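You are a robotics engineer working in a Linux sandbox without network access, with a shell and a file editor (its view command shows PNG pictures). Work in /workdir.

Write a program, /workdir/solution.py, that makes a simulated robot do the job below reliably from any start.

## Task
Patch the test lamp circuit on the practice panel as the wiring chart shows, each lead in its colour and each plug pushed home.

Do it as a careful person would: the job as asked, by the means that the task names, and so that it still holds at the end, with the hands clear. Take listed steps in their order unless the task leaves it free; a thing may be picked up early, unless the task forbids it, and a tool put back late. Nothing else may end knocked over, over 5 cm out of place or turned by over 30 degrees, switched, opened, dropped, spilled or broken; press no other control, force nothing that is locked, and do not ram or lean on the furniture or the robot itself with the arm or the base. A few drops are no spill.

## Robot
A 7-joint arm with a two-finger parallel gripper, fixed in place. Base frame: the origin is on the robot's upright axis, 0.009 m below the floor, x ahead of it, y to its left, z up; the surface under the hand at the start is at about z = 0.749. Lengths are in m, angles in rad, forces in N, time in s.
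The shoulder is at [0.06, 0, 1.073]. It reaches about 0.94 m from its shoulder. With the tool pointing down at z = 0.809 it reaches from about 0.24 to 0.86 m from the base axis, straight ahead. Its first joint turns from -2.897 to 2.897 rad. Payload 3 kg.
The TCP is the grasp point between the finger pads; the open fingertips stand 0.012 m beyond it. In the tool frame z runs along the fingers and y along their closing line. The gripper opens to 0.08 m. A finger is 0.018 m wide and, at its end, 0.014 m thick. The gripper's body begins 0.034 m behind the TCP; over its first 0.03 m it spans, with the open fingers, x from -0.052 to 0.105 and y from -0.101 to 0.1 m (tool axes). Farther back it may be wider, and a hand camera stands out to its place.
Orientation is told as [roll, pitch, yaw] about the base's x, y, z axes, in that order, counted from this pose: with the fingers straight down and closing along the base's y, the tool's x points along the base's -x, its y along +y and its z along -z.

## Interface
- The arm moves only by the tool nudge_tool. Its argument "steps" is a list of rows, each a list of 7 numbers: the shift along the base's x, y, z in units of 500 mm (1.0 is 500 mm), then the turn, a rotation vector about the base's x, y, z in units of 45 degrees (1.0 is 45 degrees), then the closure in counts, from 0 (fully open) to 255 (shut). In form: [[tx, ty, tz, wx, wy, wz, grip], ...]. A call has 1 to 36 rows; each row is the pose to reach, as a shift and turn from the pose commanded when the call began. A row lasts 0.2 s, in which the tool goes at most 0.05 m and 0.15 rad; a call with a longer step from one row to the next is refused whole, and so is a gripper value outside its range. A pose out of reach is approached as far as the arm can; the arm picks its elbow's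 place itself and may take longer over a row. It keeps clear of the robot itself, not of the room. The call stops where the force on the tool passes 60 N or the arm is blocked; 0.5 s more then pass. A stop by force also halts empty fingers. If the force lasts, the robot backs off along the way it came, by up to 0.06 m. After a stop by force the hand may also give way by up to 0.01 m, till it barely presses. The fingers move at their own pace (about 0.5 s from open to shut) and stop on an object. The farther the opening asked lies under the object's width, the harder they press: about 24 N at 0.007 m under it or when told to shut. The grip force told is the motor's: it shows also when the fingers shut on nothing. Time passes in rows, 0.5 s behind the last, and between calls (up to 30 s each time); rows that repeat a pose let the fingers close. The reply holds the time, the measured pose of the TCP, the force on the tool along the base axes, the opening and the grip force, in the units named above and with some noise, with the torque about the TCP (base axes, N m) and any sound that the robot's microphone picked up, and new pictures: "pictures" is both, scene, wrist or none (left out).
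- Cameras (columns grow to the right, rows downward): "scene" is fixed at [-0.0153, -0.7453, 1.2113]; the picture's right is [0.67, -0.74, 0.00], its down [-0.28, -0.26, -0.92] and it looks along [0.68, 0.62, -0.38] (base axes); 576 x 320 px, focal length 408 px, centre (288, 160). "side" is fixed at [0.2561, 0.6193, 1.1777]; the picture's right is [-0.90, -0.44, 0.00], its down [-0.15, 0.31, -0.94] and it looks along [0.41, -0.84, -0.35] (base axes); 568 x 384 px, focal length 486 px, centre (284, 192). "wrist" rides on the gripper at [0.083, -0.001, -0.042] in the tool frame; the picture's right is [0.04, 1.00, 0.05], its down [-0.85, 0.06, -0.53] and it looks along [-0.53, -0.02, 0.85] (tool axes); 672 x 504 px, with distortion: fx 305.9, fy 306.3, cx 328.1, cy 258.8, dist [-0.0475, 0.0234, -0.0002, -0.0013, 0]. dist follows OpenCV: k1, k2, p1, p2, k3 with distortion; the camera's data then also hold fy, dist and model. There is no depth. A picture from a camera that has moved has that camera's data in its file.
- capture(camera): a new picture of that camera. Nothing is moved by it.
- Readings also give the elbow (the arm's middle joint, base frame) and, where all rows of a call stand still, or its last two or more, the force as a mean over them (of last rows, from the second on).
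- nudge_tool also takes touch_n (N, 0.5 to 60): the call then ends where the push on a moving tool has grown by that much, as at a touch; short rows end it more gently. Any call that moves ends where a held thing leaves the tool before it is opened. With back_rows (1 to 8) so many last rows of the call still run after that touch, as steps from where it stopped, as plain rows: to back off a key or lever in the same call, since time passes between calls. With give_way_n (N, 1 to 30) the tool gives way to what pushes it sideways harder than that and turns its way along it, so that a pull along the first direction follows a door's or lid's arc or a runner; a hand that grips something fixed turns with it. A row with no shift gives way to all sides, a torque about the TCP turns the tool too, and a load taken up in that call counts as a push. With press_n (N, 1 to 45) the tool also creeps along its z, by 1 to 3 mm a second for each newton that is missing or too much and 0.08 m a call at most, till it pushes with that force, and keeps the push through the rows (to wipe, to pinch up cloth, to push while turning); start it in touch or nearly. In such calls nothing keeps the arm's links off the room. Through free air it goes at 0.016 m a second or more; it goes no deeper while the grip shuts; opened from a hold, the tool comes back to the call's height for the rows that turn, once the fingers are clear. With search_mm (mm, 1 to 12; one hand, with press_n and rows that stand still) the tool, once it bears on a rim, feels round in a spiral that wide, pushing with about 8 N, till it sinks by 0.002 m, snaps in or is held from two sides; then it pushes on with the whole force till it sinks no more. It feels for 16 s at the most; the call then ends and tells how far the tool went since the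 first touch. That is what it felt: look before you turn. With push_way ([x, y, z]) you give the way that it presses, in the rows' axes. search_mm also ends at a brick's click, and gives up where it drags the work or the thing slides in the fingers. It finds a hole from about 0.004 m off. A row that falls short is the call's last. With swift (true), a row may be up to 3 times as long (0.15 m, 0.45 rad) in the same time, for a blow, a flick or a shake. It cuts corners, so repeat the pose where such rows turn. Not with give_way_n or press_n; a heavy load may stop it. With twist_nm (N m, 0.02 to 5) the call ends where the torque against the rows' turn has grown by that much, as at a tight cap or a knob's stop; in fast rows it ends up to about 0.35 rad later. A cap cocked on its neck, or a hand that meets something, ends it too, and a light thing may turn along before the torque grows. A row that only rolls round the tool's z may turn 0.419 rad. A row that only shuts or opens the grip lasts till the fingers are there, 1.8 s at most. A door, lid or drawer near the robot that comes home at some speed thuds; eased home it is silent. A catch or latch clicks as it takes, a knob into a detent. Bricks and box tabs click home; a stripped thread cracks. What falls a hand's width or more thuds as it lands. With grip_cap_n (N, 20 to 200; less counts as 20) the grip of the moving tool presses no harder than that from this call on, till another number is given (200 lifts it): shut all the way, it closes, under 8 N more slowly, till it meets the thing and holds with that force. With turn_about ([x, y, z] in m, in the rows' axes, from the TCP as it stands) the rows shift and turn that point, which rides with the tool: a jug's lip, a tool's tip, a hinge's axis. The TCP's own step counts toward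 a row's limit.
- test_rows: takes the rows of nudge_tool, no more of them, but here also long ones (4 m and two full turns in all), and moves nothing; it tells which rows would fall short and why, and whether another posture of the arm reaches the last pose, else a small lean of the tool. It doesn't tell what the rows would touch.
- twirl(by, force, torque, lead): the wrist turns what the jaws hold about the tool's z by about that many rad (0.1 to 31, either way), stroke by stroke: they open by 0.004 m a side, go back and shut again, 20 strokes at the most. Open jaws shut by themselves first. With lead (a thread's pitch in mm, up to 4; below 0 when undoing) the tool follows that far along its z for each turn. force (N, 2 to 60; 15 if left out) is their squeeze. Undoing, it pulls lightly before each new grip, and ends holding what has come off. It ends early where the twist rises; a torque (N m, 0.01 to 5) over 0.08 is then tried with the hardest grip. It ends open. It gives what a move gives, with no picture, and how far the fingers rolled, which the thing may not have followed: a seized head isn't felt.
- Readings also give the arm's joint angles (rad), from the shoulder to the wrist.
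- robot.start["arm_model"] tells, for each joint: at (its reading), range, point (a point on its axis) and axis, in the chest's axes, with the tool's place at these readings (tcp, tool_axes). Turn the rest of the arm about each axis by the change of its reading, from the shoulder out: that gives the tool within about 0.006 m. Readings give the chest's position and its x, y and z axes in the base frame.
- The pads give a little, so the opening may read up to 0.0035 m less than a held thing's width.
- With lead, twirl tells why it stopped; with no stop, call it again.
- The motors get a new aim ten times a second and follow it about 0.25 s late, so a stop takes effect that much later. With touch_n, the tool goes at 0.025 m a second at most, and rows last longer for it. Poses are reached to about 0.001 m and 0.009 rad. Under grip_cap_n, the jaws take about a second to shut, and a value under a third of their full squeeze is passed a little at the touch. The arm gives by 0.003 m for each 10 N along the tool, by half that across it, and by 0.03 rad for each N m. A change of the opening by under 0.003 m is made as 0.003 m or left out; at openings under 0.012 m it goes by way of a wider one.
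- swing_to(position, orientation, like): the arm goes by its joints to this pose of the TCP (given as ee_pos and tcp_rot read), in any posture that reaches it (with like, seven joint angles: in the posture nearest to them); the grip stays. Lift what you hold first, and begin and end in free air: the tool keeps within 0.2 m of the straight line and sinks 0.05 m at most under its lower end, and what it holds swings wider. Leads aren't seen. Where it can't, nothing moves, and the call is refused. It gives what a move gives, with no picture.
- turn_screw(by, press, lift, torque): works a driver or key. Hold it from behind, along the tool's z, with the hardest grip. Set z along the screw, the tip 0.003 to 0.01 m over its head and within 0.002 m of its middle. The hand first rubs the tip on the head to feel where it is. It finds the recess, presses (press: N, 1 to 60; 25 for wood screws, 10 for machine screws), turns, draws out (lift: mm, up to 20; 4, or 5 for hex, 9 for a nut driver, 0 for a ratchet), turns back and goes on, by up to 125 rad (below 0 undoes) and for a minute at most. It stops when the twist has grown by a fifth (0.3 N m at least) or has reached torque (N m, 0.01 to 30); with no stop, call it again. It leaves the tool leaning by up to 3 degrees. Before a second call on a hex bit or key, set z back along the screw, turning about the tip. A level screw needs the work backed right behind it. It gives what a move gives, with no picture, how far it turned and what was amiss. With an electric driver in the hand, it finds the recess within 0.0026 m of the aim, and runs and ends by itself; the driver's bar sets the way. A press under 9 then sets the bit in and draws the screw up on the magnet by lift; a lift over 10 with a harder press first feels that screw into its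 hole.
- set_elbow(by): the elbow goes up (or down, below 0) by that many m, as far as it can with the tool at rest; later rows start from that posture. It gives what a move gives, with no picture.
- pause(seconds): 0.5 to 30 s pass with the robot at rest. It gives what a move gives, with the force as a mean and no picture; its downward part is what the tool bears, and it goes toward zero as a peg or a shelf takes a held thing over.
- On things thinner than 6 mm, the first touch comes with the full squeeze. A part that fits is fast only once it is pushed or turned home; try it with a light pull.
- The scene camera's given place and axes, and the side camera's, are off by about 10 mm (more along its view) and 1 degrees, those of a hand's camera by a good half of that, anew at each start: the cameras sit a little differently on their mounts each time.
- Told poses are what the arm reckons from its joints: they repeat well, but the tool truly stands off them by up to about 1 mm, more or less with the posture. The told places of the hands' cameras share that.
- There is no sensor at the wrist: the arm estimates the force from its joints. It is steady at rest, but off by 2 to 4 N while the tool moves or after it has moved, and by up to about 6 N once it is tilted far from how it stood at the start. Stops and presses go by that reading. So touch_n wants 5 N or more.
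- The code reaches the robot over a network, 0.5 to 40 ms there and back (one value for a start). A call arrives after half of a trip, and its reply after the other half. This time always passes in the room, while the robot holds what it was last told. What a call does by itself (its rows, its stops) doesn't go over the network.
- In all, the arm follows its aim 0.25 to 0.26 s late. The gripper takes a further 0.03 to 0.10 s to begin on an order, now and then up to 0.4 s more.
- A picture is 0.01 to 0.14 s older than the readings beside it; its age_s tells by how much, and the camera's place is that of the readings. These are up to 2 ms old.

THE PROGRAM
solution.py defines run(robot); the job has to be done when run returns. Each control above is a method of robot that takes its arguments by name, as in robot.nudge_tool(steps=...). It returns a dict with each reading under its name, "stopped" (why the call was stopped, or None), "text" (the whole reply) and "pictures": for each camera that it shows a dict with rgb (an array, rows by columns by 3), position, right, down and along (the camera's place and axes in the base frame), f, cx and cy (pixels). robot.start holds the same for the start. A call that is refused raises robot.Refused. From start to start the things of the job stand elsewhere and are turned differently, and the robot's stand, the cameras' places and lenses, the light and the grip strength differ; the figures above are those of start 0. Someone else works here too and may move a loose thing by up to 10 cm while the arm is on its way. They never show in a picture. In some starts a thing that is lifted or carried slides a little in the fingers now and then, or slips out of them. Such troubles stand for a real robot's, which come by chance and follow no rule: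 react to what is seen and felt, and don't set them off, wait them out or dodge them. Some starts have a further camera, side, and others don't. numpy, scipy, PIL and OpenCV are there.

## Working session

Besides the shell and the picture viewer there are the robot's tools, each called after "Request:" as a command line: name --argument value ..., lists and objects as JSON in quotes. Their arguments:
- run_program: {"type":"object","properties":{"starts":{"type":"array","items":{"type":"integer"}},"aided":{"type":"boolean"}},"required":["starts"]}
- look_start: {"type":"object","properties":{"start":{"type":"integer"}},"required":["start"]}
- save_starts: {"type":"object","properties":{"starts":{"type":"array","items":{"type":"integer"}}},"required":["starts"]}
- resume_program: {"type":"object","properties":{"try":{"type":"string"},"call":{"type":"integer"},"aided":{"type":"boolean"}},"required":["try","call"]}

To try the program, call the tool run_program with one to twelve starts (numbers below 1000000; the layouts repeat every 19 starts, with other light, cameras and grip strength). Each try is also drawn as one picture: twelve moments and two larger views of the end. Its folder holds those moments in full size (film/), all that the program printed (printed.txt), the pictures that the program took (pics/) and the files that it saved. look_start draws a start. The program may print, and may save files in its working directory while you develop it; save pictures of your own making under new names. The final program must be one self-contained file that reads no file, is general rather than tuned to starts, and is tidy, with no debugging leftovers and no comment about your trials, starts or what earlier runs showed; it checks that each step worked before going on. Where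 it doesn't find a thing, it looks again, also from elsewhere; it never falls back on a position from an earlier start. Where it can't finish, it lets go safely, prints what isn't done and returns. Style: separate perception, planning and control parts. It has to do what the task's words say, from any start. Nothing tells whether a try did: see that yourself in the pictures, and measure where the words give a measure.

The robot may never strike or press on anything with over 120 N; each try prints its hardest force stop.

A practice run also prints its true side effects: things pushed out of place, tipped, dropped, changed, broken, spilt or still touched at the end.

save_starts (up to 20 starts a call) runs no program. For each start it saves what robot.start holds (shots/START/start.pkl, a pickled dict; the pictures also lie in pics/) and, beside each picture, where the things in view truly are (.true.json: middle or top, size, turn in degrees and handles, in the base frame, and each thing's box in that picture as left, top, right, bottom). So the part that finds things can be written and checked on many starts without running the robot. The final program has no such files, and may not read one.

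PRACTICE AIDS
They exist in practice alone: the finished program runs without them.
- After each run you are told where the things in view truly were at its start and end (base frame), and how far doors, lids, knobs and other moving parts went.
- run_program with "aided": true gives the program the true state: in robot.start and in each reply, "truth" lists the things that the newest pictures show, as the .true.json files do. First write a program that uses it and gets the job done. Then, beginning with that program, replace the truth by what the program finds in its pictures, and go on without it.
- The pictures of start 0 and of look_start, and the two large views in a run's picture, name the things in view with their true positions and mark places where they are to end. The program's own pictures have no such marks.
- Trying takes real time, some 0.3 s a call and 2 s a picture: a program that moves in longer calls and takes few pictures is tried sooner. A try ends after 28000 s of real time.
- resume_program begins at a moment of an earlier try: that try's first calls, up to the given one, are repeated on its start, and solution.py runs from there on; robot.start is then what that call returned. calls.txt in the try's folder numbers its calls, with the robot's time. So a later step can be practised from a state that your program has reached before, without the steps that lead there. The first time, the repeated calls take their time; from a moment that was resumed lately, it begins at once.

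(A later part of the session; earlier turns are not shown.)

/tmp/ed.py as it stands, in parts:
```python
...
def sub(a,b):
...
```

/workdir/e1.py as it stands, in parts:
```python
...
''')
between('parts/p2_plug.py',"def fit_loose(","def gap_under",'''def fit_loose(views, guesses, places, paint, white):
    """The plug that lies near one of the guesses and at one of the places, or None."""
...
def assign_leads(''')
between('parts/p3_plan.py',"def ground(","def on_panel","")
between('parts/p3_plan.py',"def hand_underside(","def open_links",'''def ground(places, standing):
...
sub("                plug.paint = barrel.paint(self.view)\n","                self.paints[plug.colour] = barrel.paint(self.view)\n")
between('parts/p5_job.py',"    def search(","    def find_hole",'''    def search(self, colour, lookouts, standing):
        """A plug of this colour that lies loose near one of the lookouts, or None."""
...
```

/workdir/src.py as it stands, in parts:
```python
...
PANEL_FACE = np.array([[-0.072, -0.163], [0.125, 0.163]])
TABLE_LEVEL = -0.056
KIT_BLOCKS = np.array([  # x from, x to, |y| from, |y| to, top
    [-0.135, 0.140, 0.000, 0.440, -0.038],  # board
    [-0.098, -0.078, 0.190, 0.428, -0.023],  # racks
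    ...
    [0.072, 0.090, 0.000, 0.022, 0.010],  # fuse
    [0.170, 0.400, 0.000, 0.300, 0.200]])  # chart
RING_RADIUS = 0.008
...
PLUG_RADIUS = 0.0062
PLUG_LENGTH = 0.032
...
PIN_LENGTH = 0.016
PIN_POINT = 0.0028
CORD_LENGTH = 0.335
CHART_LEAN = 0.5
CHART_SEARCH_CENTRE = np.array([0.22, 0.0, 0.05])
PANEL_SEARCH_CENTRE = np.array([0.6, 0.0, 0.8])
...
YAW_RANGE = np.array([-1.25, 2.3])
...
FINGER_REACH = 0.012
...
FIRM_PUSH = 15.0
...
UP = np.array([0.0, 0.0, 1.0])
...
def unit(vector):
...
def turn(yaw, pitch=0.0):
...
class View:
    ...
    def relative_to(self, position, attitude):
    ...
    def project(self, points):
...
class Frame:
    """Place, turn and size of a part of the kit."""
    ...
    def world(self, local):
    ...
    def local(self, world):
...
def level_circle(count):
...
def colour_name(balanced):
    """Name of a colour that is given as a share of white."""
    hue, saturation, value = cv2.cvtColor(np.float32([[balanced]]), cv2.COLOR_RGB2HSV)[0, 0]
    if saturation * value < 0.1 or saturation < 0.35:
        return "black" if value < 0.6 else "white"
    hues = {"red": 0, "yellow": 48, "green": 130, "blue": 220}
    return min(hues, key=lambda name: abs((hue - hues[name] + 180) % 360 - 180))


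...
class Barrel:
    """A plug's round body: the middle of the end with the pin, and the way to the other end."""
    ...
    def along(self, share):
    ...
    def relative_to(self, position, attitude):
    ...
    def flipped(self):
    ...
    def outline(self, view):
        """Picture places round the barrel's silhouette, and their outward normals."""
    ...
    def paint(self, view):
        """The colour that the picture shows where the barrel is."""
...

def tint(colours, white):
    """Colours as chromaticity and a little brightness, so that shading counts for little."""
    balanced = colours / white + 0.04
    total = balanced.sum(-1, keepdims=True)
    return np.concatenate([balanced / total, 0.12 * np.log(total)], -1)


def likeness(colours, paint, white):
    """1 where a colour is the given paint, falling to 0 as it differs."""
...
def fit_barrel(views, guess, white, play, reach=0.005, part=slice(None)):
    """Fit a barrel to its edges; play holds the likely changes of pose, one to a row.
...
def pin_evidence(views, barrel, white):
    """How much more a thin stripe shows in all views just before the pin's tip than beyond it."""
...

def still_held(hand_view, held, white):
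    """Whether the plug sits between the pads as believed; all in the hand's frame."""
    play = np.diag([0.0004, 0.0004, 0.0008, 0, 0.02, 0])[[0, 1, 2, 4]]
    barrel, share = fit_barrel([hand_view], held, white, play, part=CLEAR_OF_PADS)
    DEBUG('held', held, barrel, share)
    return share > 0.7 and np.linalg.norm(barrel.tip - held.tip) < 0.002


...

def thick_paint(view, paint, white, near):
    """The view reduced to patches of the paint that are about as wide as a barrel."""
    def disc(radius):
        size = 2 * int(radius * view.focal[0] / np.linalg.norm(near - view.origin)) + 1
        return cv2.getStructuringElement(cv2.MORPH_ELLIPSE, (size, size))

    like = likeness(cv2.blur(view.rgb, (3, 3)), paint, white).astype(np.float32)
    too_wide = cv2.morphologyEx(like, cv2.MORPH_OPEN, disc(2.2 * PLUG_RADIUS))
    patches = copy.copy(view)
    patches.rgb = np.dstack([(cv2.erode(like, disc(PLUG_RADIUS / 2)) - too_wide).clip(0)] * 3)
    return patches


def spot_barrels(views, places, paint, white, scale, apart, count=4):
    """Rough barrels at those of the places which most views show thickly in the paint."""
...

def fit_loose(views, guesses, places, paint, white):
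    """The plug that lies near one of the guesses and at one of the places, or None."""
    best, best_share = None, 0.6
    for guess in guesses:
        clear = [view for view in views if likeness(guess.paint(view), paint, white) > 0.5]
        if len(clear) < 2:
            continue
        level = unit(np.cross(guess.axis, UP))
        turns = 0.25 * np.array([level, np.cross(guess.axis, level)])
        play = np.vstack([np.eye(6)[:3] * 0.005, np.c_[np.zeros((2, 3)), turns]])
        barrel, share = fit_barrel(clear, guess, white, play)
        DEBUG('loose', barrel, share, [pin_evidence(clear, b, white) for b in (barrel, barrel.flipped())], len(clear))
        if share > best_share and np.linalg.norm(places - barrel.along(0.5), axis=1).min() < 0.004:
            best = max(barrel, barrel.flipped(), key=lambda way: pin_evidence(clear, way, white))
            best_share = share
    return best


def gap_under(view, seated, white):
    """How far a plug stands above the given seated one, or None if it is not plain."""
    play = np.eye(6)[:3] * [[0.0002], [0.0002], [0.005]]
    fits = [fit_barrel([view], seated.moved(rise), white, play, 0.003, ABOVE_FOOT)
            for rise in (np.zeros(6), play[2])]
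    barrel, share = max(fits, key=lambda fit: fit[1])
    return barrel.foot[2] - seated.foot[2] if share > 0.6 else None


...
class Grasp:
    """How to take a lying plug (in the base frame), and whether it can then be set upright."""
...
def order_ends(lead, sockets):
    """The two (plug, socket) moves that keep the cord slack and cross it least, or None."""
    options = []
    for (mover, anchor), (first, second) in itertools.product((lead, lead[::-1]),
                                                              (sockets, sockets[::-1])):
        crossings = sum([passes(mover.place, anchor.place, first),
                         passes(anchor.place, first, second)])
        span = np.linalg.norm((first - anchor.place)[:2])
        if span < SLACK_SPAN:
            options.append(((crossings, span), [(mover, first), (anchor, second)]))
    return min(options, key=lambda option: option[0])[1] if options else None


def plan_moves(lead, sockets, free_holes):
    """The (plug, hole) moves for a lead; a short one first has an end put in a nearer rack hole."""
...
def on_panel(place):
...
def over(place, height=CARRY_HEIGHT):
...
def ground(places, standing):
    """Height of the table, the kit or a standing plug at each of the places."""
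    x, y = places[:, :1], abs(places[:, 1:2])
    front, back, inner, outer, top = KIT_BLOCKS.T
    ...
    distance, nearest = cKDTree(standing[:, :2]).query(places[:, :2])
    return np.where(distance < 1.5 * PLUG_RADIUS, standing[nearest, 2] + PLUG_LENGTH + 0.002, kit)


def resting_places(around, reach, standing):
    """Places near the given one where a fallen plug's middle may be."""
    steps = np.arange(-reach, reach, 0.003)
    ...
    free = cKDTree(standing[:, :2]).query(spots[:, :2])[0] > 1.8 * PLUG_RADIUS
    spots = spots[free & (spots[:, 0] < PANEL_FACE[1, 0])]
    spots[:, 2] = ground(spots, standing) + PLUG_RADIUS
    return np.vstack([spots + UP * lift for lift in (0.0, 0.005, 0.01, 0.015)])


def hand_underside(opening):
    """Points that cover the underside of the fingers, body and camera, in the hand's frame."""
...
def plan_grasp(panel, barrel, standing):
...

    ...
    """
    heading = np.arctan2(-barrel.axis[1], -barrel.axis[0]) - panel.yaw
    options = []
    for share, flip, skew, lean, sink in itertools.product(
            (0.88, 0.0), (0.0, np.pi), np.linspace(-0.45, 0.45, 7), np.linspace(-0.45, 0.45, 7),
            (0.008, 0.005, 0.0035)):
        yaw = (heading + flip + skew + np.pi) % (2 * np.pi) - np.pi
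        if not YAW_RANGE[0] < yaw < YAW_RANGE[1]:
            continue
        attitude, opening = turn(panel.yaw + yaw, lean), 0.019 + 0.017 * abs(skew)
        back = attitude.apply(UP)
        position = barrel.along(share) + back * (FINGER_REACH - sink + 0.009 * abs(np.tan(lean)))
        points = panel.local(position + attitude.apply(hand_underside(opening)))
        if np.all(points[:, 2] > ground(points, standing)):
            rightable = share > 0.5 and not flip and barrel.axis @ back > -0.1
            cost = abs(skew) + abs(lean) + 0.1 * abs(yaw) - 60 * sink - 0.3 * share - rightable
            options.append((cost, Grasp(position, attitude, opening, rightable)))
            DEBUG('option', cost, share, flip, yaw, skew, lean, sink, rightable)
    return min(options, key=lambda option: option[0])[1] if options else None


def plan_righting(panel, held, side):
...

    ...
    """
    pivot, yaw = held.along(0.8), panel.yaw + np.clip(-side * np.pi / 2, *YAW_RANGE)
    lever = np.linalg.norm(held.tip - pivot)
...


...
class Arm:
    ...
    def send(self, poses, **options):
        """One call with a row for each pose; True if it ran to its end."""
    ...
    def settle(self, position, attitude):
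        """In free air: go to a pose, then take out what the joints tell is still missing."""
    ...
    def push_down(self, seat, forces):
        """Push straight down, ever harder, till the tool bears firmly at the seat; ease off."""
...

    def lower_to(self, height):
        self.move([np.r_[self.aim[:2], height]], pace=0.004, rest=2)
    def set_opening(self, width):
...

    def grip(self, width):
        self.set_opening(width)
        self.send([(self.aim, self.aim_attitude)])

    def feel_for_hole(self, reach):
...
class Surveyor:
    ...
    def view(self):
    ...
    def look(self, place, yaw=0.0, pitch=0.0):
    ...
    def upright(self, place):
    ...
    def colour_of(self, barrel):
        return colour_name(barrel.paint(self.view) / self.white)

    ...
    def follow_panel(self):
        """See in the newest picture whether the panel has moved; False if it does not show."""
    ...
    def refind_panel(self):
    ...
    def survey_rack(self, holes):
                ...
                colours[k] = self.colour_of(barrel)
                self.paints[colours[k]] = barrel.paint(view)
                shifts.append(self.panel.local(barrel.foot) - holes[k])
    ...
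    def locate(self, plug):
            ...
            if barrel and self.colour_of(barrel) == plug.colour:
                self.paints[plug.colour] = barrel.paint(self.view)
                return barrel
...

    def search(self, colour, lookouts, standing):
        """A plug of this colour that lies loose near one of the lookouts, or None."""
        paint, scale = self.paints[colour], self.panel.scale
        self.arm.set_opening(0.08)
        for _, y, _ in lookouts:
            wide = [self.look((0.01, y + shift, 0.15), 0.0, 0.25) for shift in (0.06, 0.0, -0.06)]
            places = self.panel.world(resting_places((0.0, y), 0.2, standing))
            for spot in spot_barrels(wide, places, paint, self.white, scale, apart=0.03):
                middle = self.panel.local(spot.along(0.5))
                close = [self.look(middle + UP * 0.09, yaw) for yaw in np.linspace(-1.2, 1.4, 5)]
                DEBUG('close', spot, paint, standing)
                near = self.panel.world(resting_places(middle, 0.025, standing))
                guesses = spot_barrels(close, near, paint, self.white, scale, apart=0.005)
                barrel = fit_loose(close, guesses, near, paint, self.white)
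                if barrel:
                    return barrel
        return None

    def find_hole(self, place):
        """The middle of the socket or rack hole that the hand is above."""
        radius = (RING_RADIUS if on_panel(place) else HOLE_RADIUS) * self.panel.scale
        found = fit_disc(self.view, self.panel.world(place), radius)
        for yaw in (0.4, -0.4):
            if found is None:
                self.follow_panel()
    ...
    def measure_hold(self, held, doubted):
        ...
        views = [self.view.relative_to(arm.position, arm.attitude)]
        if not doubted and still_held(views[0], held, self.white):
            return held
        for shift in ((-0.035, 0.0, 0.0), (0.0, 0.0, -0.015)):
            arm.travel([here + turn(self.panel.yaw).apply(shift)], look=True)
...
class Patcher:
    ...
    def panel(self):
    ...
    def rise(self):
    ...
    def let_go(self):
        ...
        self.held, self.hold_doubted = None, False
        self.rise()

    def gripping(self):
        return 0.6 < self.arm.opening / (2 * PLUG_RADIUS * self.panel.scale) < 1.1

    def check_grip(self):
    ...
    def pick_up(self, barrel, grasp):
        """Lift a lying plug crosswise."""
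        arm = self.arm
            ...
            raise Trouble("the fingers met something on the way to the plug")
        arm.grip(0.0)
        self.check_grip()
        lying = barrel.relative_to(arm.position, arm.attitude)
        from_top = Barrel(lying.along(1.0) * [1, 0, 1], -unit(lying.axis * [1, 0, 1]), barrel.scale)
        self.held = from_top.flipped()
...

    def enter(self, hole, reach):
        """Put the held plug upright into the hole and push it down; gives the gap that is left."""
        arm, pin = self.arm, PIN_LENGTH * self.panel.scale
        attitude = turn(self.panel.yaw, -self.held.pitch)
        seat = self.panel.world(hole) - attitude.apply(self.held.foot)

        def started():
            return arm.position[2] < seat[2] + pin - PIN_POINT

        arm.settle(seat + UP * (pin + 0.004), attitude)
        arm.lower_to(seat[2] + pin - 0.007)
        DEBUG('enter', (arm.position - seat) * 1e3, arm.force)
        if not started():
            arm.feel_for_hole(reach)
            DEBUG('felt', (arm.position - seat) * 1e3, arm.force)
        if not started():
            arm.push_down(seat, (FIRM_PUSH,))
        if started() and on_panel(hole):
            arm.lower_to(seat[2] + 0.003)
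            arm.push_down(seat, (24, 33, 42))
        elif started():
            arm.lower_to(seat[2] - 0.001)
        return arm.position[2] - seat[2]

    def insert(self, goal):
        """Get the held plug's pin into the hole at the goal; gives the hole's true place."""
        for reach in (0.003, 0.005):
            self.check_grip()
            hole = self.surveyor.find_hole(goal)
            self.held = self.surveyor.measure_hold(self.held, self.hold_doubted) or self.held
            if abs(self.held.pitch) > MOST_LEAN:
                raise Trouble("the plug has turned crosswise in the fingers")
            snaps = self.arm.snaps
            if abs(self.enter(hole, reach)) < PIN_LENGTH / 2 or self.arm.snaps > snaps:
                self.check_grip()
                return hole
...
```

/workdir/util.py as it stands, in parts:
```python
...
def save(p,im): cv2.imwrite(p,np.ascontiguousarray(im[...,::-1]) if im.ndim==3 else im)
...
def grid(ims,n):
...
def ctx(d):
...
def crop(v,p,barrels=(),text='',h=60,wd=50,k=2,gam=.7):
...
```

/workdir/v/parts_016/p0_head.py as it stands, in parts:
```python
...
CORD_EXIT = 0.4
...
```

View /workdir/v/a.png

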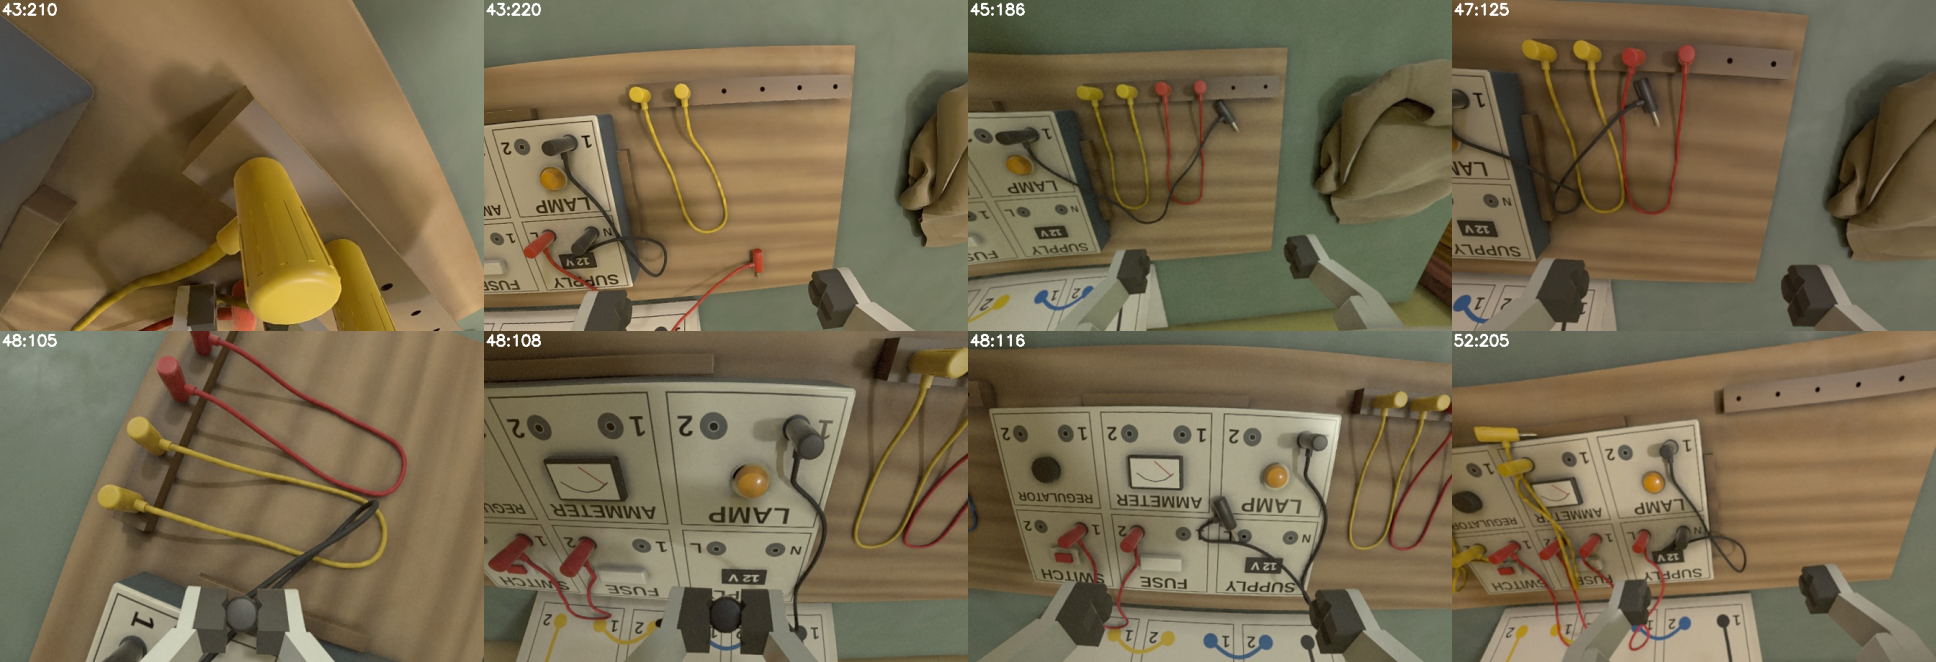

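```bash
cd /workdir && cp -r parts v/parts_017 && cat > e2.py <<'EOF'
from ed import sub
def between(path,a,b,new):
    s=open(path).read(); i=s.index(a); j=s.index(b,i); open(path,'w').write(s[:i]+new+s[j:])

sub('''

def tint(''','''
    def top_paint(self, view):
        """The colour of the highest stretch in the picture, where the light is best."""
        colours = view.colours(self.along(np.linspace(0.0, 1.15, 30)))
        return np.median(colours[~np.isnan(colours[:, 0])][-10:], axis=0)


def tint(''')
sub('"black" if value < 0.6 else','"black" if value < 0.75 else')
sub("colour_name(barrel.paint(self.view) / self.white)","colour_name(barrel.top_paint(self.view) / self.white)")
sub("self.paints[colours[k]] = barrel.paint(view)","self.paints[colours[k]] = barrel.top_paint(view)")
sub("self.paints[plug.colour] = barrel.paint(self.view)","self.paints[plug.colour] = barrel.top_paint(self.view)")

sub('''def still_held(hand_view, held, white):
    """Whether the plug sits between the pads as believed; all in the hand's frame."""''',
'''def fit_held(hand_view, held, white):
    """The plug if it sits between the pads much as believed, or None; in the hand's frame."""''')
sub("    return share > 0.7 and np.linalg.norm(barrel.tip - held.tip) < 0.002","    return barrel if share > 0.7 and np.linalg.norm(barrel.tip - held.tip) < 0.002 else None")
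sub('''        if not doubted and still_held(views[0], held, self.white):
            return held
''','''        steady = fit_held(views[0], held, self.white)
        if steady and not doubted:
            return steady
''')

between('parts/p2_plug.py',"def fit_loose(","def gap_under",'''def fit_loose(views, guesses, standing, paint, white):
    """The plug that lies near one of the guesses and is none of those standing, or None."""
    best, best_share = None, 0.6
    for guess in guesses:
        clear = [view for view in views if likeness(guess.paint(view), paint, white) > 0.4]
        if len(clear) < 3:
            continue
        level = unit(np.cross(guess.axis, UP))
        turns = 0.25 * np.array([level, np.cross(guess.axis, level)])
        play = np.vstack([np.eye(6)[:3] * 0.005, np.c_[np.zeros((2, 3)), turns]])
        barrel, share = fit_barrel(clear, fit_barrel(clear, guess, white, play)[0], white, play)
        apart = np.linalg.norm((standing - barrel.along(0.5))[:, :2], axis=1).min()
        DEBUG('loose', barrel, share, [pin_evidence(clear, b, white) for b in (barrel, barrel.flipped())], len(clear))
        if share > best_share and apart > 1.5 * PLUG_RADIUS:
            best = max(barrel, barrel.flipped(), key=lambda way: pin_evidence(clear, way, white))
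            best_share = share
    return best


''')
sub("fit_loose(close, guesses, near, paint, self.white)","fit_loose(close, guesses, self.panel.world(standing), paint, self.white)")
sub('''                close = [self.look(middle + UP * 0.09, yaw) for yaw in np.linspace(-1.2, 1.4, 5)]
''','''                above = np.array([min(middle[0], 0.1), middle[1], middle[2] + 0.09])
                close = [self.look(above, yaw) for yaw in np.linspace(-1.2, 1.4, 5)]
''')
sub("(spots[:, 0] < PANEL_FACE[1, 0])","(spots[:, 0] < CHART_FOOT)")
sub("    [0.170, 0.400, 0.000, 0.300, 0.200]])  # chart","    [CHART_FOOT, 0.400, 0.000, 0.300, 0.200]])  # chart")
sub("TABLE_LEVEL = -0.056\n","TABLE_LEVEL = -0.056\nCHART_FOOT = 0.17\n")
sub("for lift in (0.0, 0.005, 0.01, 0.015)])","for lift in (0.0, 0.005, 0.01, 0.016, 0.024)])")

between('parts/p3_plan.py',"    for share, flip, skew, lean, sink in","    return min(options, key=lambda option: option[0])[1] if options else None\n\n\ndef plan_righting",
'''    for share, flip, skew, lean, sink in itertools.product(
            (1.05, 0.88, 0.7, 0.5, 0.0), (0.0, np.pi), angles, angles, (0.008, 0.006, 0.0045)):
        yaw = (heading + flip + skew + np.pi) % (2 * np.pi) - np.pi
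        attitude, opening = turn(panel.yaw + yaw, lean), 0.019 + 0.017 * abs(skew)
        back = attitude.apply(UP)
        position = barrel.along(share) + back * (FINGER_REACH - sink + 0.009 * abs(np.tan(lean)))
        cord = barrel.relative_to(position, attitude).along(CORD_EXIT)
        on_cord = abs(cord[0]) < 0.0115 and cord[2] > -FINGER_REACH - 0.003
        if on_cord or not YAW_RANGE[0] < yaw < YAW_RANGE[1]:
            continue
        points = panel.local(position + attitude.apply(hand_underside(opening)))
        if np.all(points[:, 2] > ground(points, standing) - 0.001):
            rightable = 0.6 < share < 1 and not flip and barrel.axis @ back > -0.2
            awkward = abs(skew) + abs(lean) + 0.1 * abs(yaw) + 0.5 * abs(share - 0.88) - 150 * sink
            options.append((awkward - rightable, Grasp(position, attitude, opening, rightable)))
            DEBUG('option', awkward - rightable, share, flip, yaw, skew, lean, sink, rightable)
''')
sub('''    heading = np.arctan2(-barrel.axis[1], -barrel.axis[0]) - panel.yaw
    options = []
''','''    heading = np.arctan2(-barrel.axis[1], -barrel.axis[0]) - panel.yaw
    angles, options = np.linspace(-0.45, 0.45, 7), []
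''')
sub("CORD_LENGTH = 0.335\n","CORD_LENGTH = 0.335\nCORD_EXIT = 0.4\n")
sub("standing[nearest, 2] + PLUG_LENGTH + 0.002, kit)","standing[nearest, 2] + PLUG_LENGTH + 0.003, kit)")
sub("held.along(0.8), panel.yaw","held.along(0.88), panel.yaw")

sub('''    def grip(self, width):
        self.set_opening(width)
        self.send([(self.aim, self.aim_attitude)])
''','''    def grip(self, width, squeeze=200):
        self.set_opening(width)
        self.send([(self.aim, self.aim_attitude)], grip_cap_n=squeeze)
''')
sub('''        """Lift a lying plug crosswise."""''','''        """Lift a lying plug crosswise, in a grip so light that it can be swung."""''')
sub("        arm.grip(0.0)\n        self.check_grip()\n        lying","        arm.grip(0.0, squeeze=20)\n        self.check_grip()\n        lying")
sub('''        self.rise()
        self.surveyor.look(over((0.0, side * 0.07)))
        self.surveyor.follow_panel()
''','''        arm.grip(0.0)
        self.rise()
        self.surveyor.refind_panel()
''')
between('parts/p5_job.py',"    def enter(","    def insert(",'''    def enter(self, hole, reach):
        """Put the held plug upright into the hole and push it down; True if it went in.

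        The pin feels its way into a socket; on the narrow rack it dabs fore and aft instead.
        """
        arm, pin, snaps = self.arm, PIN_LENGTH * self.panel.scale, self.arm.snaps
        attitude = turn(self.panel.yaw, -self.held.pitch)
        seat = self.panel.world(hole) - attitude.apply(self.held.foot)

        def started():
            return arm.position[2] < seat[2] + pin - PIN_POINT

        def dab(shift):
            if shift:
                arm.lower_to(seat[2] + pin + 0.004)
            arm.settle(seat + turn(self.panel.yaw).apply([shift, 0.0, pin + 0.004]), attitude)
            arm.lower_to(seat[2] + pin - 0.007)
            DEBUG('enter', (arm.position - seat) * 1e3, arm.force)
            return started()

        if on_panel(hole):
            if not dab(0.0):
                arm.feel_for_hole(reach)
                DEBUG('felt', (arm.position - seat) * 1e3, arm.force)
            if not started():
                arm.push_down(seat, (FIRM_PUSH,))
            if started():
                arm.lower_to(seat[2] + 0.003)
                arm.push_down(seat, (24, 33, 42))
        elif any(dab(shift) for shift in (0.0, 0.002, -0.002, 0.004, -0.004)):
            arm.lower_to(seat[2] - 0.001)
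        return arm.snaps > snaps or abs(arm.position[2] - seat[2]) < PIN_LENGTH / 2

''')
sub('''            snaps = self.arm.snaps
            if abs(self.enter(hole, reach)) < PIN_LENGTH / 2 or self.arm.snaps > snaps:
''','''            if self.enter(hole, reach):
''')
EOF
PYTHONPATH=. python3 e2.py && sed -i 's/lower_to(/go_to_height(/g' parts/*.py && sh release.sh && sh build.sh inj3.py && cat > t36.py <<'EOF'
from util import *
from src import *
import src,time,sys,glob
np.set_printoptions(precision=0,suppress=True,linewidth=220)
D=[]; src.DEBUG=lambda *a:D.append(a); ims=[]
for d in sorted(glob.glob('runs/'+sys.argv[1]+'*')):
    L,N,m,F,w,V=ctx(d); seen=[]
    for k,n in enumerate(N):
        if n[1]=='PLUG': col=n[2]
        if n[1]=='locate' and n[2] and n[3]==col: paint=Barrel(*n[2]).top_paint(V(n[0]))
        if n[1]=='follow' and n[2] and n[0]>0 and abs(Frame(*n[2]).origin-F.origin).max()>.002: F=Frame(*n[2])
        if n[1]=='close':
            st=n[4]; mid=F.local(Barrel(*n[2]).along(.5))
            if sys.argv[2]=='wide' and abs(L[n[0]-5][2]['tcp_rot'][1]-.25)<.05 and 'search' not in L[n[0]-8][3]:
                y=F.local(L[n[0]-6][2]['ee_pos'])[1]
                if (col,round(y,2)) in seen: continue
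                seen.append((col,round(y,2))); D.clear(); t=time.time()
                G=list(spot_barrels([V(n[0]-j) for j in (5,6,7)],F.world(resting_places((0,y),.2,st)),paint,w,F.scale,apart=.03))
                print(d[14:],n[0],col,round(time.time()-t,1),*[f'{F.local(x[1])*1e3}{x[2]:.2f}' for x in D])
EOF
python3 t36.py 017 wide
```

```text
1292 solution.py
43 61 red 0.4 [ -80. -219.  -17.]0.87 [  76. -108.   16.]0.44 [ -80. -195.    7.]0.38 [ 58. -15.  16.]0.28
43 203 red 0.3 [61. 83.  6.]0.57 [40. 95. 30.]0.53 [-23. 263. -27.]0.37 [-23. 116.  20.]0.20
44 160 red 0.4 [-20. 218. -16.]0.76 [ 43. -13.  22.]0.62 [61. 80.  6.]0.62 [40. 95. 30.]0.41
44 290 blue 0.4 [-107. -200.   -8.]0.87 [ -77. -203.  -27.]0.29
45 88 yellow 0.4 [ -44. -358.  -27.]0.69 [ -53. -145.   30.]0.42 [ -20. -310.  -22.]0.37 [ -47. -121.    6.]0.34
45 105 yellow 0.3 [  4. -46.  11.]0.68 [-14.  98.  20.]0.48 [ -44. -145.    6.]0.44 [ -44. -166.  -32.]0.29
45 122 yellow 0.3 [ -5. -63.  11.]0.64 [-17.  96.  16.]0.48 [ -44. -144.    6.]0.46 [ -53. -123.   30.]0.33
45 193 black 0.3 [ 31. 256. -32.]0.41 [46. 91.  6.]0.35 [ 46. 139.   6.]0.32 [-53.  94.   6.]0.32
46 58 red 0.3 [ -86. -217.  -17.]0.86 [ -83. -196.    7.]0.51 [  76. -112.   16.]0.43 [ 58. -16.  16.]0.33
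47 132 black 0.4 [-32. 260. -32.]0.68 [-53. 260.  -8.]0.52 [-74. 260. -32.]0.35 [  1. 116.   6.]0.30
48 93 black 0.5 [ -8. 272. -32.]0.45 [-47. 122.   6.]0.36 [-50. 146.  30.]0.32 [-110.  383.  -16.]0.31
48 122 black 0.4 [ 70. -82.  16.]0.61 [-83. 197. -17.]0.46 [-50. 122.  30.]0.44 [25. 62.  6.]0.44
49 50 red 0.3 [ -35. -177.  -16.]0.64 [  76. -114.   16.]0.49 [ 58. -15.  16.]0.37 [  -8. -171.   -4.]0.29
50 153 red 0.4 [-83. 278. -17.]0.60 [61. 80.  6.]0.55 [ 43. -13.  30.]0.42 [40. 95. 30.]0.38
50 172 red 0.4 [  76. -103.   16.]0.73 [ 43. -76.  30.]0.52 [ 61. -28.   6.]0.45 [-2. 35.  6.]0.42
50 234 red 0.4 [  76. -103.   16.]0.73 [ 43. -76.  30.]0.53 [ 61. -28.   6.]0.43 [-2. 35.  6.]0.40
50 417 blue 0.4 [ -41. -220.  -32.]0.84 [-47.  35.  11.]0.33 [ -41. -199.   -8.]0.33 [-50.  11.  30.]0.23
51 168 red 0.4 [  4. 115.  11.]0.91 [58. 76. 11.]0.54 [40. 94. 30.]0.42 [-11. 136.  30.]0.37
52 212 yellow 0.4 [-77. -35.  -4.]0.72 [-47. -35.   6.]0.72 [-86. -53. -32.]0.61 [-53. -11.  30.]0.49
```

```bash
cd /workdir && cat > t37.py <<'EOF'
from util import *
from src import *
np.set_printoptions(precision=2,suppress=True,linewidth=220)
ims=[]
for d,i,p in (('017_start45',186,(-.061,.366,-.028)),('017_start47',125,(-.055,.30,-.028)),('017_start48',86,(-.11,.387,-.021)),('017_start48',116,(.025,.04,.01))):
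    L,N,m,F,w,V=ctx('runs/'+d); n=[n for n in N if n[1]=='locate' and n[2] and n[0]<i][-1]; paint=Barrel(*n[2]).top_paint(V(n[0])); v=V(i)
    print(paint/w,v.colours(F.world([p,p]))[0]/w,v.colours(F.world([[-.032,.26,-.032],[.031,.256,-.032]]))/w)
    t=thick_paint(v,paint,w,F.world((0,.25,-.03))).rgb; like=likeness(cv2.blur(v.rgb,(3,3)),paint,w)
    ims+=[x[40:340,80:560] for x in (v.rgb,np.uint8(255*like),np.uint8(255*t))]
save('v/a.png',grid([ims[3*j+k] for k in range(3) for j in range(4)],4))
EOF
python3 t37.py
```

```text
[0.2  0.19 0.15] [0.38 0.32 0.29] [[0.66 0.54 0.42]
 [0.45 0.37 0.24]]
[0.21 0.2  0.18] [0.23 0.21 0.18] [[0.25 0.22 0.19]
 [0.42 0.33 0.21]]
[0.18 0.17 0.14] [0.23 0.22 0.21] [[0.62 0.52 0.43]
 [0.31 0.25 0.18]]
[0.18 0.17 0.14] [0.3  0.3  0.31] [[0.65 0.54 0.46]
 [0.72 0.6  0.51]]
```

View /workdir/v/a.png

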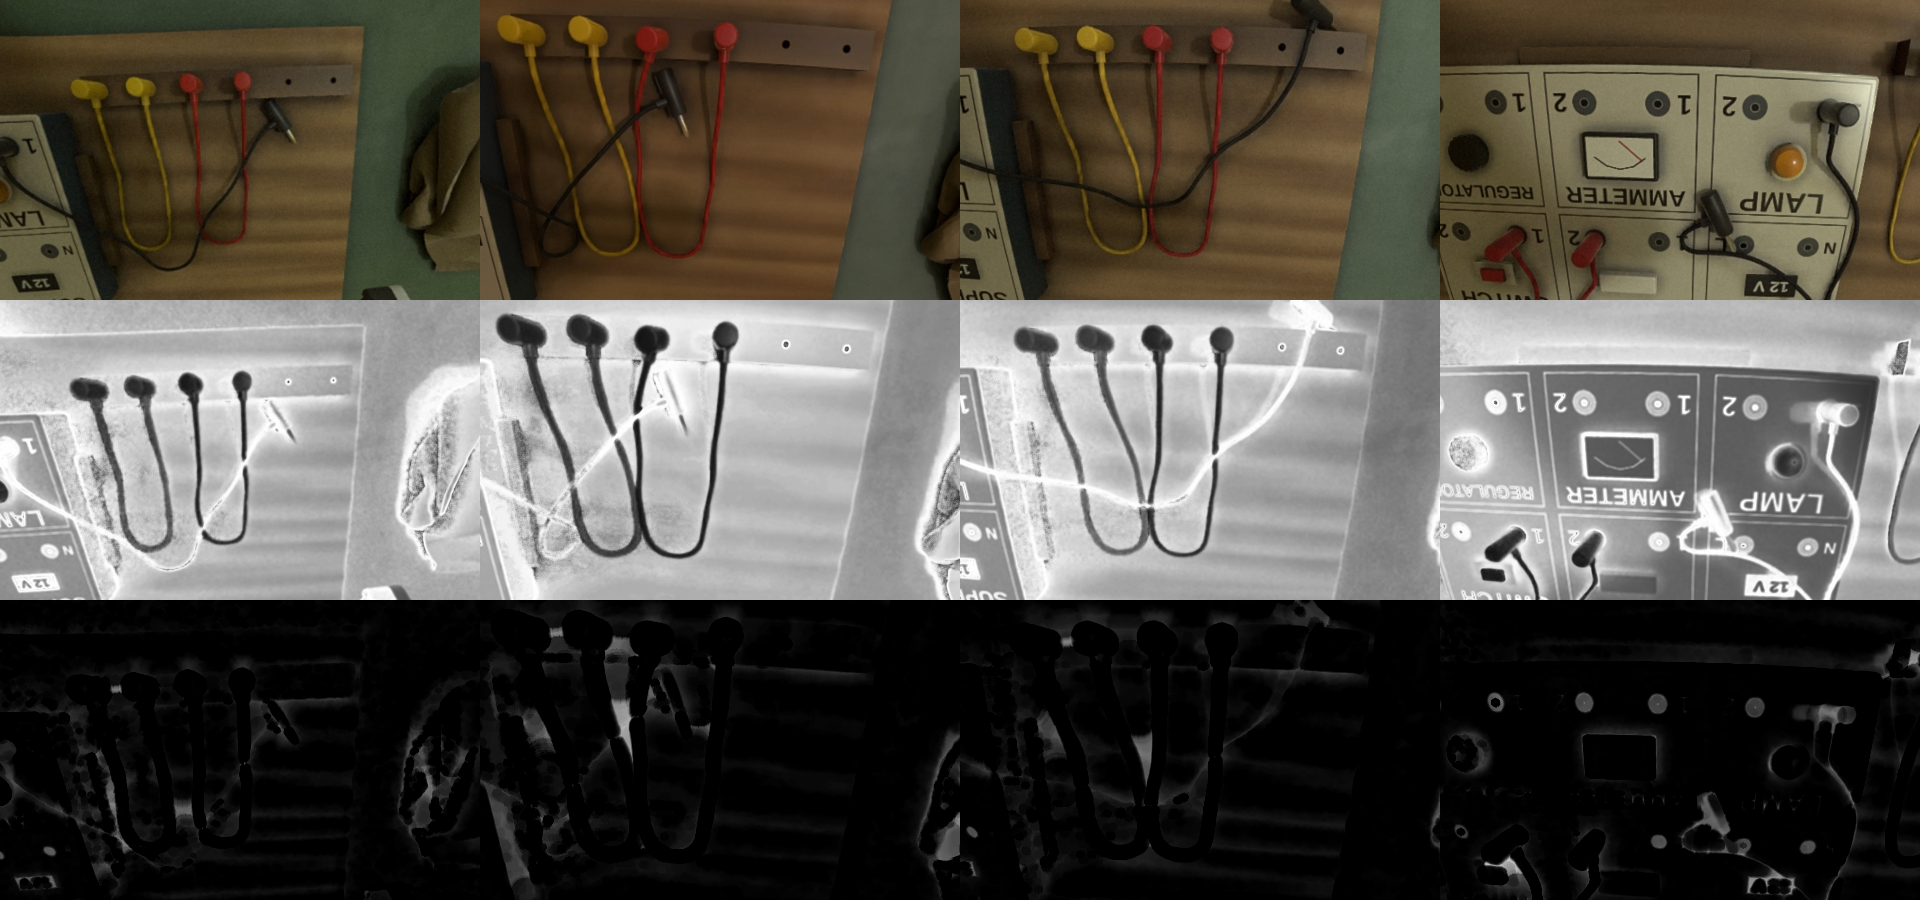

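```bash
cd /workdir && cat > e3.py <<'EOF'
from ed import sub
def between(path,a,b,new):
    s=open(path).read(); i=s.index(a); j=s.index(b,i); open(path,'w').write(s[:i]+new+s[j:])
between('parts/p2_plug.py',"def thick_paint(","def gap_under",'''def thick_paint(view, paint, white, near, standing):
    """The view reduced to patches of the paint as wide as a barrel, less the standing barrels."""
    def disc(radius):
        size = 2 * int(radius * view.focal[0] / np.linalg.norm(near - view.origin)) + 1
        return cv2.getStructuringElement(cv2.MORPH_ELLIPSE, (size, size))

    change = tint(cv2.blur(view.rgb, (3, 3)), white) - tint(paint, white)
    beyond_sheen = (change[..., 3] - 0.07).clip(0)
    gap = np.hypot(np.linalg.norm(change[..., :3], axis=-1), beyond_sheen)
    like = np.float32(1 / (1 + (gap / (0.55 * np.median(gap) + 1e-6)) ** 3))
    too_wide = cv2.morphologyEx(like, cv2.MORPH_OPEN, disc(2.2 * PLUG_RADIUS))
    for barrel in standing:
        cv2.fillConvexPoly(like, np.int32(barrel.outline(view)[0].round()), 0.0)
    patches = copy.copy(view)
    patches.rgb = np.dstack([(cv2.erode(like, disc(PLUG_RADIUS / 2)) - too_wide).clip(0)] * 3)
    return patches


def spot_barrels(patches, places, scale, apart, count=4):
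    """Rough barrels at those of the places which lie on a patch in most views."""
    def painted(points):
        shown = np.nan_to_num([view.colours(points)[..., 0] for view in patches], nan=0.1)
        return np.exp(np.log(shown + 0.05).mean(0))

    slopes = np.array([-1.2, -0.6, -0.25, 0.0, 0.25, 0.6, 1.2])[:, None, None]
    axes = unit(level_circle(36)[:18] + UP * slopes).reshape(-1, 3)
    rods = axes[:, None] * np.linspace(-0.4, 0.4, 9)[:, None] * PLUG_LENGTH * scale
    scores = np.concatenate([painted(chunk) for chunk in np.array_split(places, 20)])
    places = places[np.argsort(-scores)[:250]]
    scores = painted(places[:, None, None] + rods).mean(-1)
    for _ in range(count):
        place, axis = np.unravel_index(scores.argmax(), scores.shape)
        if scores[place, axis] > 0.15:
            DEBUG('spot', places[place], scores[place, axis])
            yield Barrel(places[place] - axes[axis] * PLUG_LENGTH * scale / 2, axes[axis], scale)
        scores[np.linalg.norm(places - places[place], axis=1) < apart] = 0


def fit_loose(views, guesses, standing, paint, white):
    """The plug that lies near one of the guesses and is none of those standing, or None."""
    best, best_share = None, 0.6
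    for guess in guesses:
        clear = [view for view in views if likeness(guess.paint(view), paint, white) > 0.4]
        if len(clear) < 3:
            continue
        level = unit(np.cross(guess.axis, UP))
        turns = 0.25 * np.array([level, np.cross(guess.axis, level)])
        play = np.vstack([np.eye(6)[:3] * 0.005, np.c_[np.zeros((2, 3)), turns]])
        barrel, share = fit_barrel(clear, fit_barrel(clear, guess, white, play)[0], white, play)
        apart = min(np.linalg.norm(other.along(0.5) - barrel.along(0.5)) for other in standing)
        DEBUG('loose', barrel, share, [pin_evidence(clear, b, white) for b in (barrel, barrel.flipped())], len(clear))
        if share > best_share and apart > 1.5 * PLUG_RADIUS:
            best = max(barrel, barrel.flipped(), key=lambda way: pin_evidence(clear, way, white))
            best_share = share
    return best


''')
between('parts/p5_job.py',"    def search(","    def find_hole",'''    def search(self, colour, lookouts, standing):
        """A plug of this colour that lies loose near one of the lookouts, or None."""
        paint, others = self.paints[colour], [self.upright(place) for place in standing]

        def spot(views, around, reach):
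            places = self.panel.world(resting_places(around, reach, standing))
            middle = places.mean(0)
            patches = [thick_paint(view, paint, self.white, middle, others) for view in views]
            return spot_barrels(patches, places, self.panel.scale, apart=reach / 6)

        self.arm.set_opening(0.08)
        for _, y, _ in lookouts:
            wide = [self.look((0.01, y + shift, 0.15), 0.0, 0.25) for shift in (0.06, 0.0, -0.06)]
            for guess in spot(wide, (0.0, y), 0.2):
                place = self.panel.local(guess.along(0.5))
                above = np.array([min(place[0], CHART_FOOT - 0.07), place[1], place[2] + 0.09])
                close = [self.look(above, yaw) for yaw in np.linspace(-1.2, 1.4, 5)]
                DEBUG('close', guess, paint, standing)
                barrel = fit_loose(close, spot(close, place, 0.03), others, paint, self.white)
                if barrel:
                    return barrel
        return None

''')
EOF
PYTHONPATH=. python3 e3.py && sh release.sh && sh build.sh inj3.py && cat > t36.py <<'EOF'
from util import *
from src import *
import src,time,sys,glob
np.set_printoptions(precision=0,suppress=True,linewidth=220)
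D=[]; src.DEBUG=lambda *a:D.append(a); ims=[]
for d in sorted(sum((glob.glob('runs/'+t+'*') for t in sys.argv[2:]),[])):
    L,N,m,F,w,V=ctx(d); seen=[]
    def spot(views,around,reach):
        P=F.world(resting_places(around,reach,st)); return spot_barrels([thick_paint(v,paint,w,P.mean(0),others) for v in views],P,F.scale,apart=reach/6)
    for k,n in enumerate(N):
        if n[1]=='PLUG': col=n[2]
        if n[1]=='locate' and n[2] and n[3]==col: paint=Barrel(*n[2]).top_paint(V(n[0]))
        if n[1]=='follow' and n[2] and n[0]>0 and abs(Frame(*n[2]).origin-F.origin).max()>.002: F=Frame(*n[2])
        if n[1]=='close':
            st=n[4]; mid=F.local(Barrel(*n[2]).along(.5)); others=[Barrel(F.world(p),UP,F.scale) for p in st]
            if sys.argv[1]=='wide' and abs(L[n[0]-5][2]['tcp_rot'][1]-.25)<.05 and 'search' not in L[n[0]-8][3]:
                y=F.local(L[n[0]-6][2]['ee_pos'])[1]
                if (col,round(y,2)) in seen: continue
                seen.append((col,round(y,2))); D.clear(); t=time.time()
                G=list(spot([V(n[0]-j) for j in (5,6,7)],(0,y),.2))
                print(d[14:],n[0],col,*[f'{F.local(x[1])*1e3}{x[2]:.2f}' for x in D])
            if sys.argv[1]=='close':
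                if any(np.linalg.norm((mid-s)[:2])<.015 for s in seen): continue
                seen.append(mid); close=[V(n[0]-j) for j in range(5)]; D.clear()
                b=fit_loose(close,spot(close,mid,.03),others,paint,w); lo=[x for x in D if x[0]=='loose']
                if lo:
                    x=max(lo,key=lambda x:x[2])
                    if x[2]>.48:
                        bb=b or x[1]; v=close[2]; im=crop(v,bb.along(.5),[bb] if b else [None,bb],f'{d[14:]}:{n[0]} {x[2]:.2f} {max(x[3]):.1f}/{min(x[3]):.1f} n{x[4]}',h=50,wd=50,k=2); cc=np.clip(v.project(bb.along(.5)).astype(int),-50,[720,550])
                        cv2.circle(im,tuple(((v.project(bb.tip)-cc+50.5)*2).astype(int).tolist()),4,(255,0,255),1); ims.append(im)
if ims: save('v/a.png',grid(ims,9))
EOF
python3 t36.py wide 017 & python3 t36.py close 017 016; wait
```

```text
1299 solution.py
43 61 red [ -80. -222.  -17.]0.77 [  76. -108.   16.]0.77 [  58. -174.  -10.]0.36 [ -80. -195.    7.]0.36
43 203 red [-23. 263. -22.]0.50 [-17. 116.  20.]0.28 [106.  56.  30.]0.19 [169. 146. -40.]0.18
44 160 red [-17. 221. -32.]0.79 [-14. 116.  20.]0.30 [ 55. 203. -27.]0.20 [106.  41.  30.]0.16
44 290 blue [-107. -203.  -16.]0.96 [ -71. -212.   -8.]0.20 [ 37. -14.   6.]0.18 [ 70. -98.  16.]0.18
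45 88 yellow [ -41. -358.  -32.]0.68 [  -5. -172.   -4.]0.61 [  13. -190.  -27.]0.44 [ -20. -310.  -22.]0.43
45 105 yellow [  7. -46.  11.]0.73 [-14.  98.  20.]0.58 [ 109. -136.   30.]0.26 [100. -76.  11.]0.25
45 122 yellow [-11. -66.   6.]0.70 [-14.  99.  20.]0.55 [103. -78.   6.]0.26 [-11. -30.  11.]0.26
45 193 black [-71. 370. -32.]0.47 [-23. 130.   6.]0.37 [-71. 406. -32.]0.35 [-53.  91.   6.]0.35
46 58 red [ -86. -220.  -17.]0.76 [  76. -112.   16.]0.74 [ -11. -175.   -4.]0.45 [  55. -172.  -10.]0.45
47 132 black [-71. 299. -27.]0.54 [-53.  89.   6.]0.30 [-71. 377. -16.]0.29 [43. 86.  6.]0.28
48 93 black [-110.  392.  -27.]0.38 [-71. 392. -22.]0.35 [-71. 344. -22.]0.30 [-23. 131.   6.]0.28
48 122 black [25. 62.  6.]0.53 [ 55. -70.  11.]0.45 [-74. 245. -32.]0.42 [-77. 200. -16.]0.34
49 50 red [  76. -114.   16.]0.80 [ -35. -177.  -16.]0.63 [  -2. -171.   -4.]0.44 [  37. -168.    4.]0.26
50 153 red [-86. 275. -17.]0.68 [-14. 116.  20.]0.24 [ 76. 128.   6.]0.15 [163. 146. -34.]0.15
50 172 red [  76. -100.   16.]0.85 [ 1. 38.  6.]0.52 [-14. 104.  20.]0.23 [-80. 182. -16.]0.17
50 234 red [  76. -100.   16.]0.84 [ 4. 38. 11.]0.56 [-14. 104.  20.]0.24 [-83. 188. -27.]0.18
50 417 blue [ -35. -217.  -32.]0.92 [ 88. -91.   6.]0.20 [ 34. -25.   6.]0.20 [28. 11. 22.]0.20
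51 168 red [  4. 112.  11.]0.90 [-11. 139.  30.]0.33 [163. 139. -34.]0.15
52 212 yellow [-77. -35.  -4.]0.76 [  1. -20.  11.]0.62 [-86. -56. -32.]0.60 [-17. 106.  20.]0.49
```

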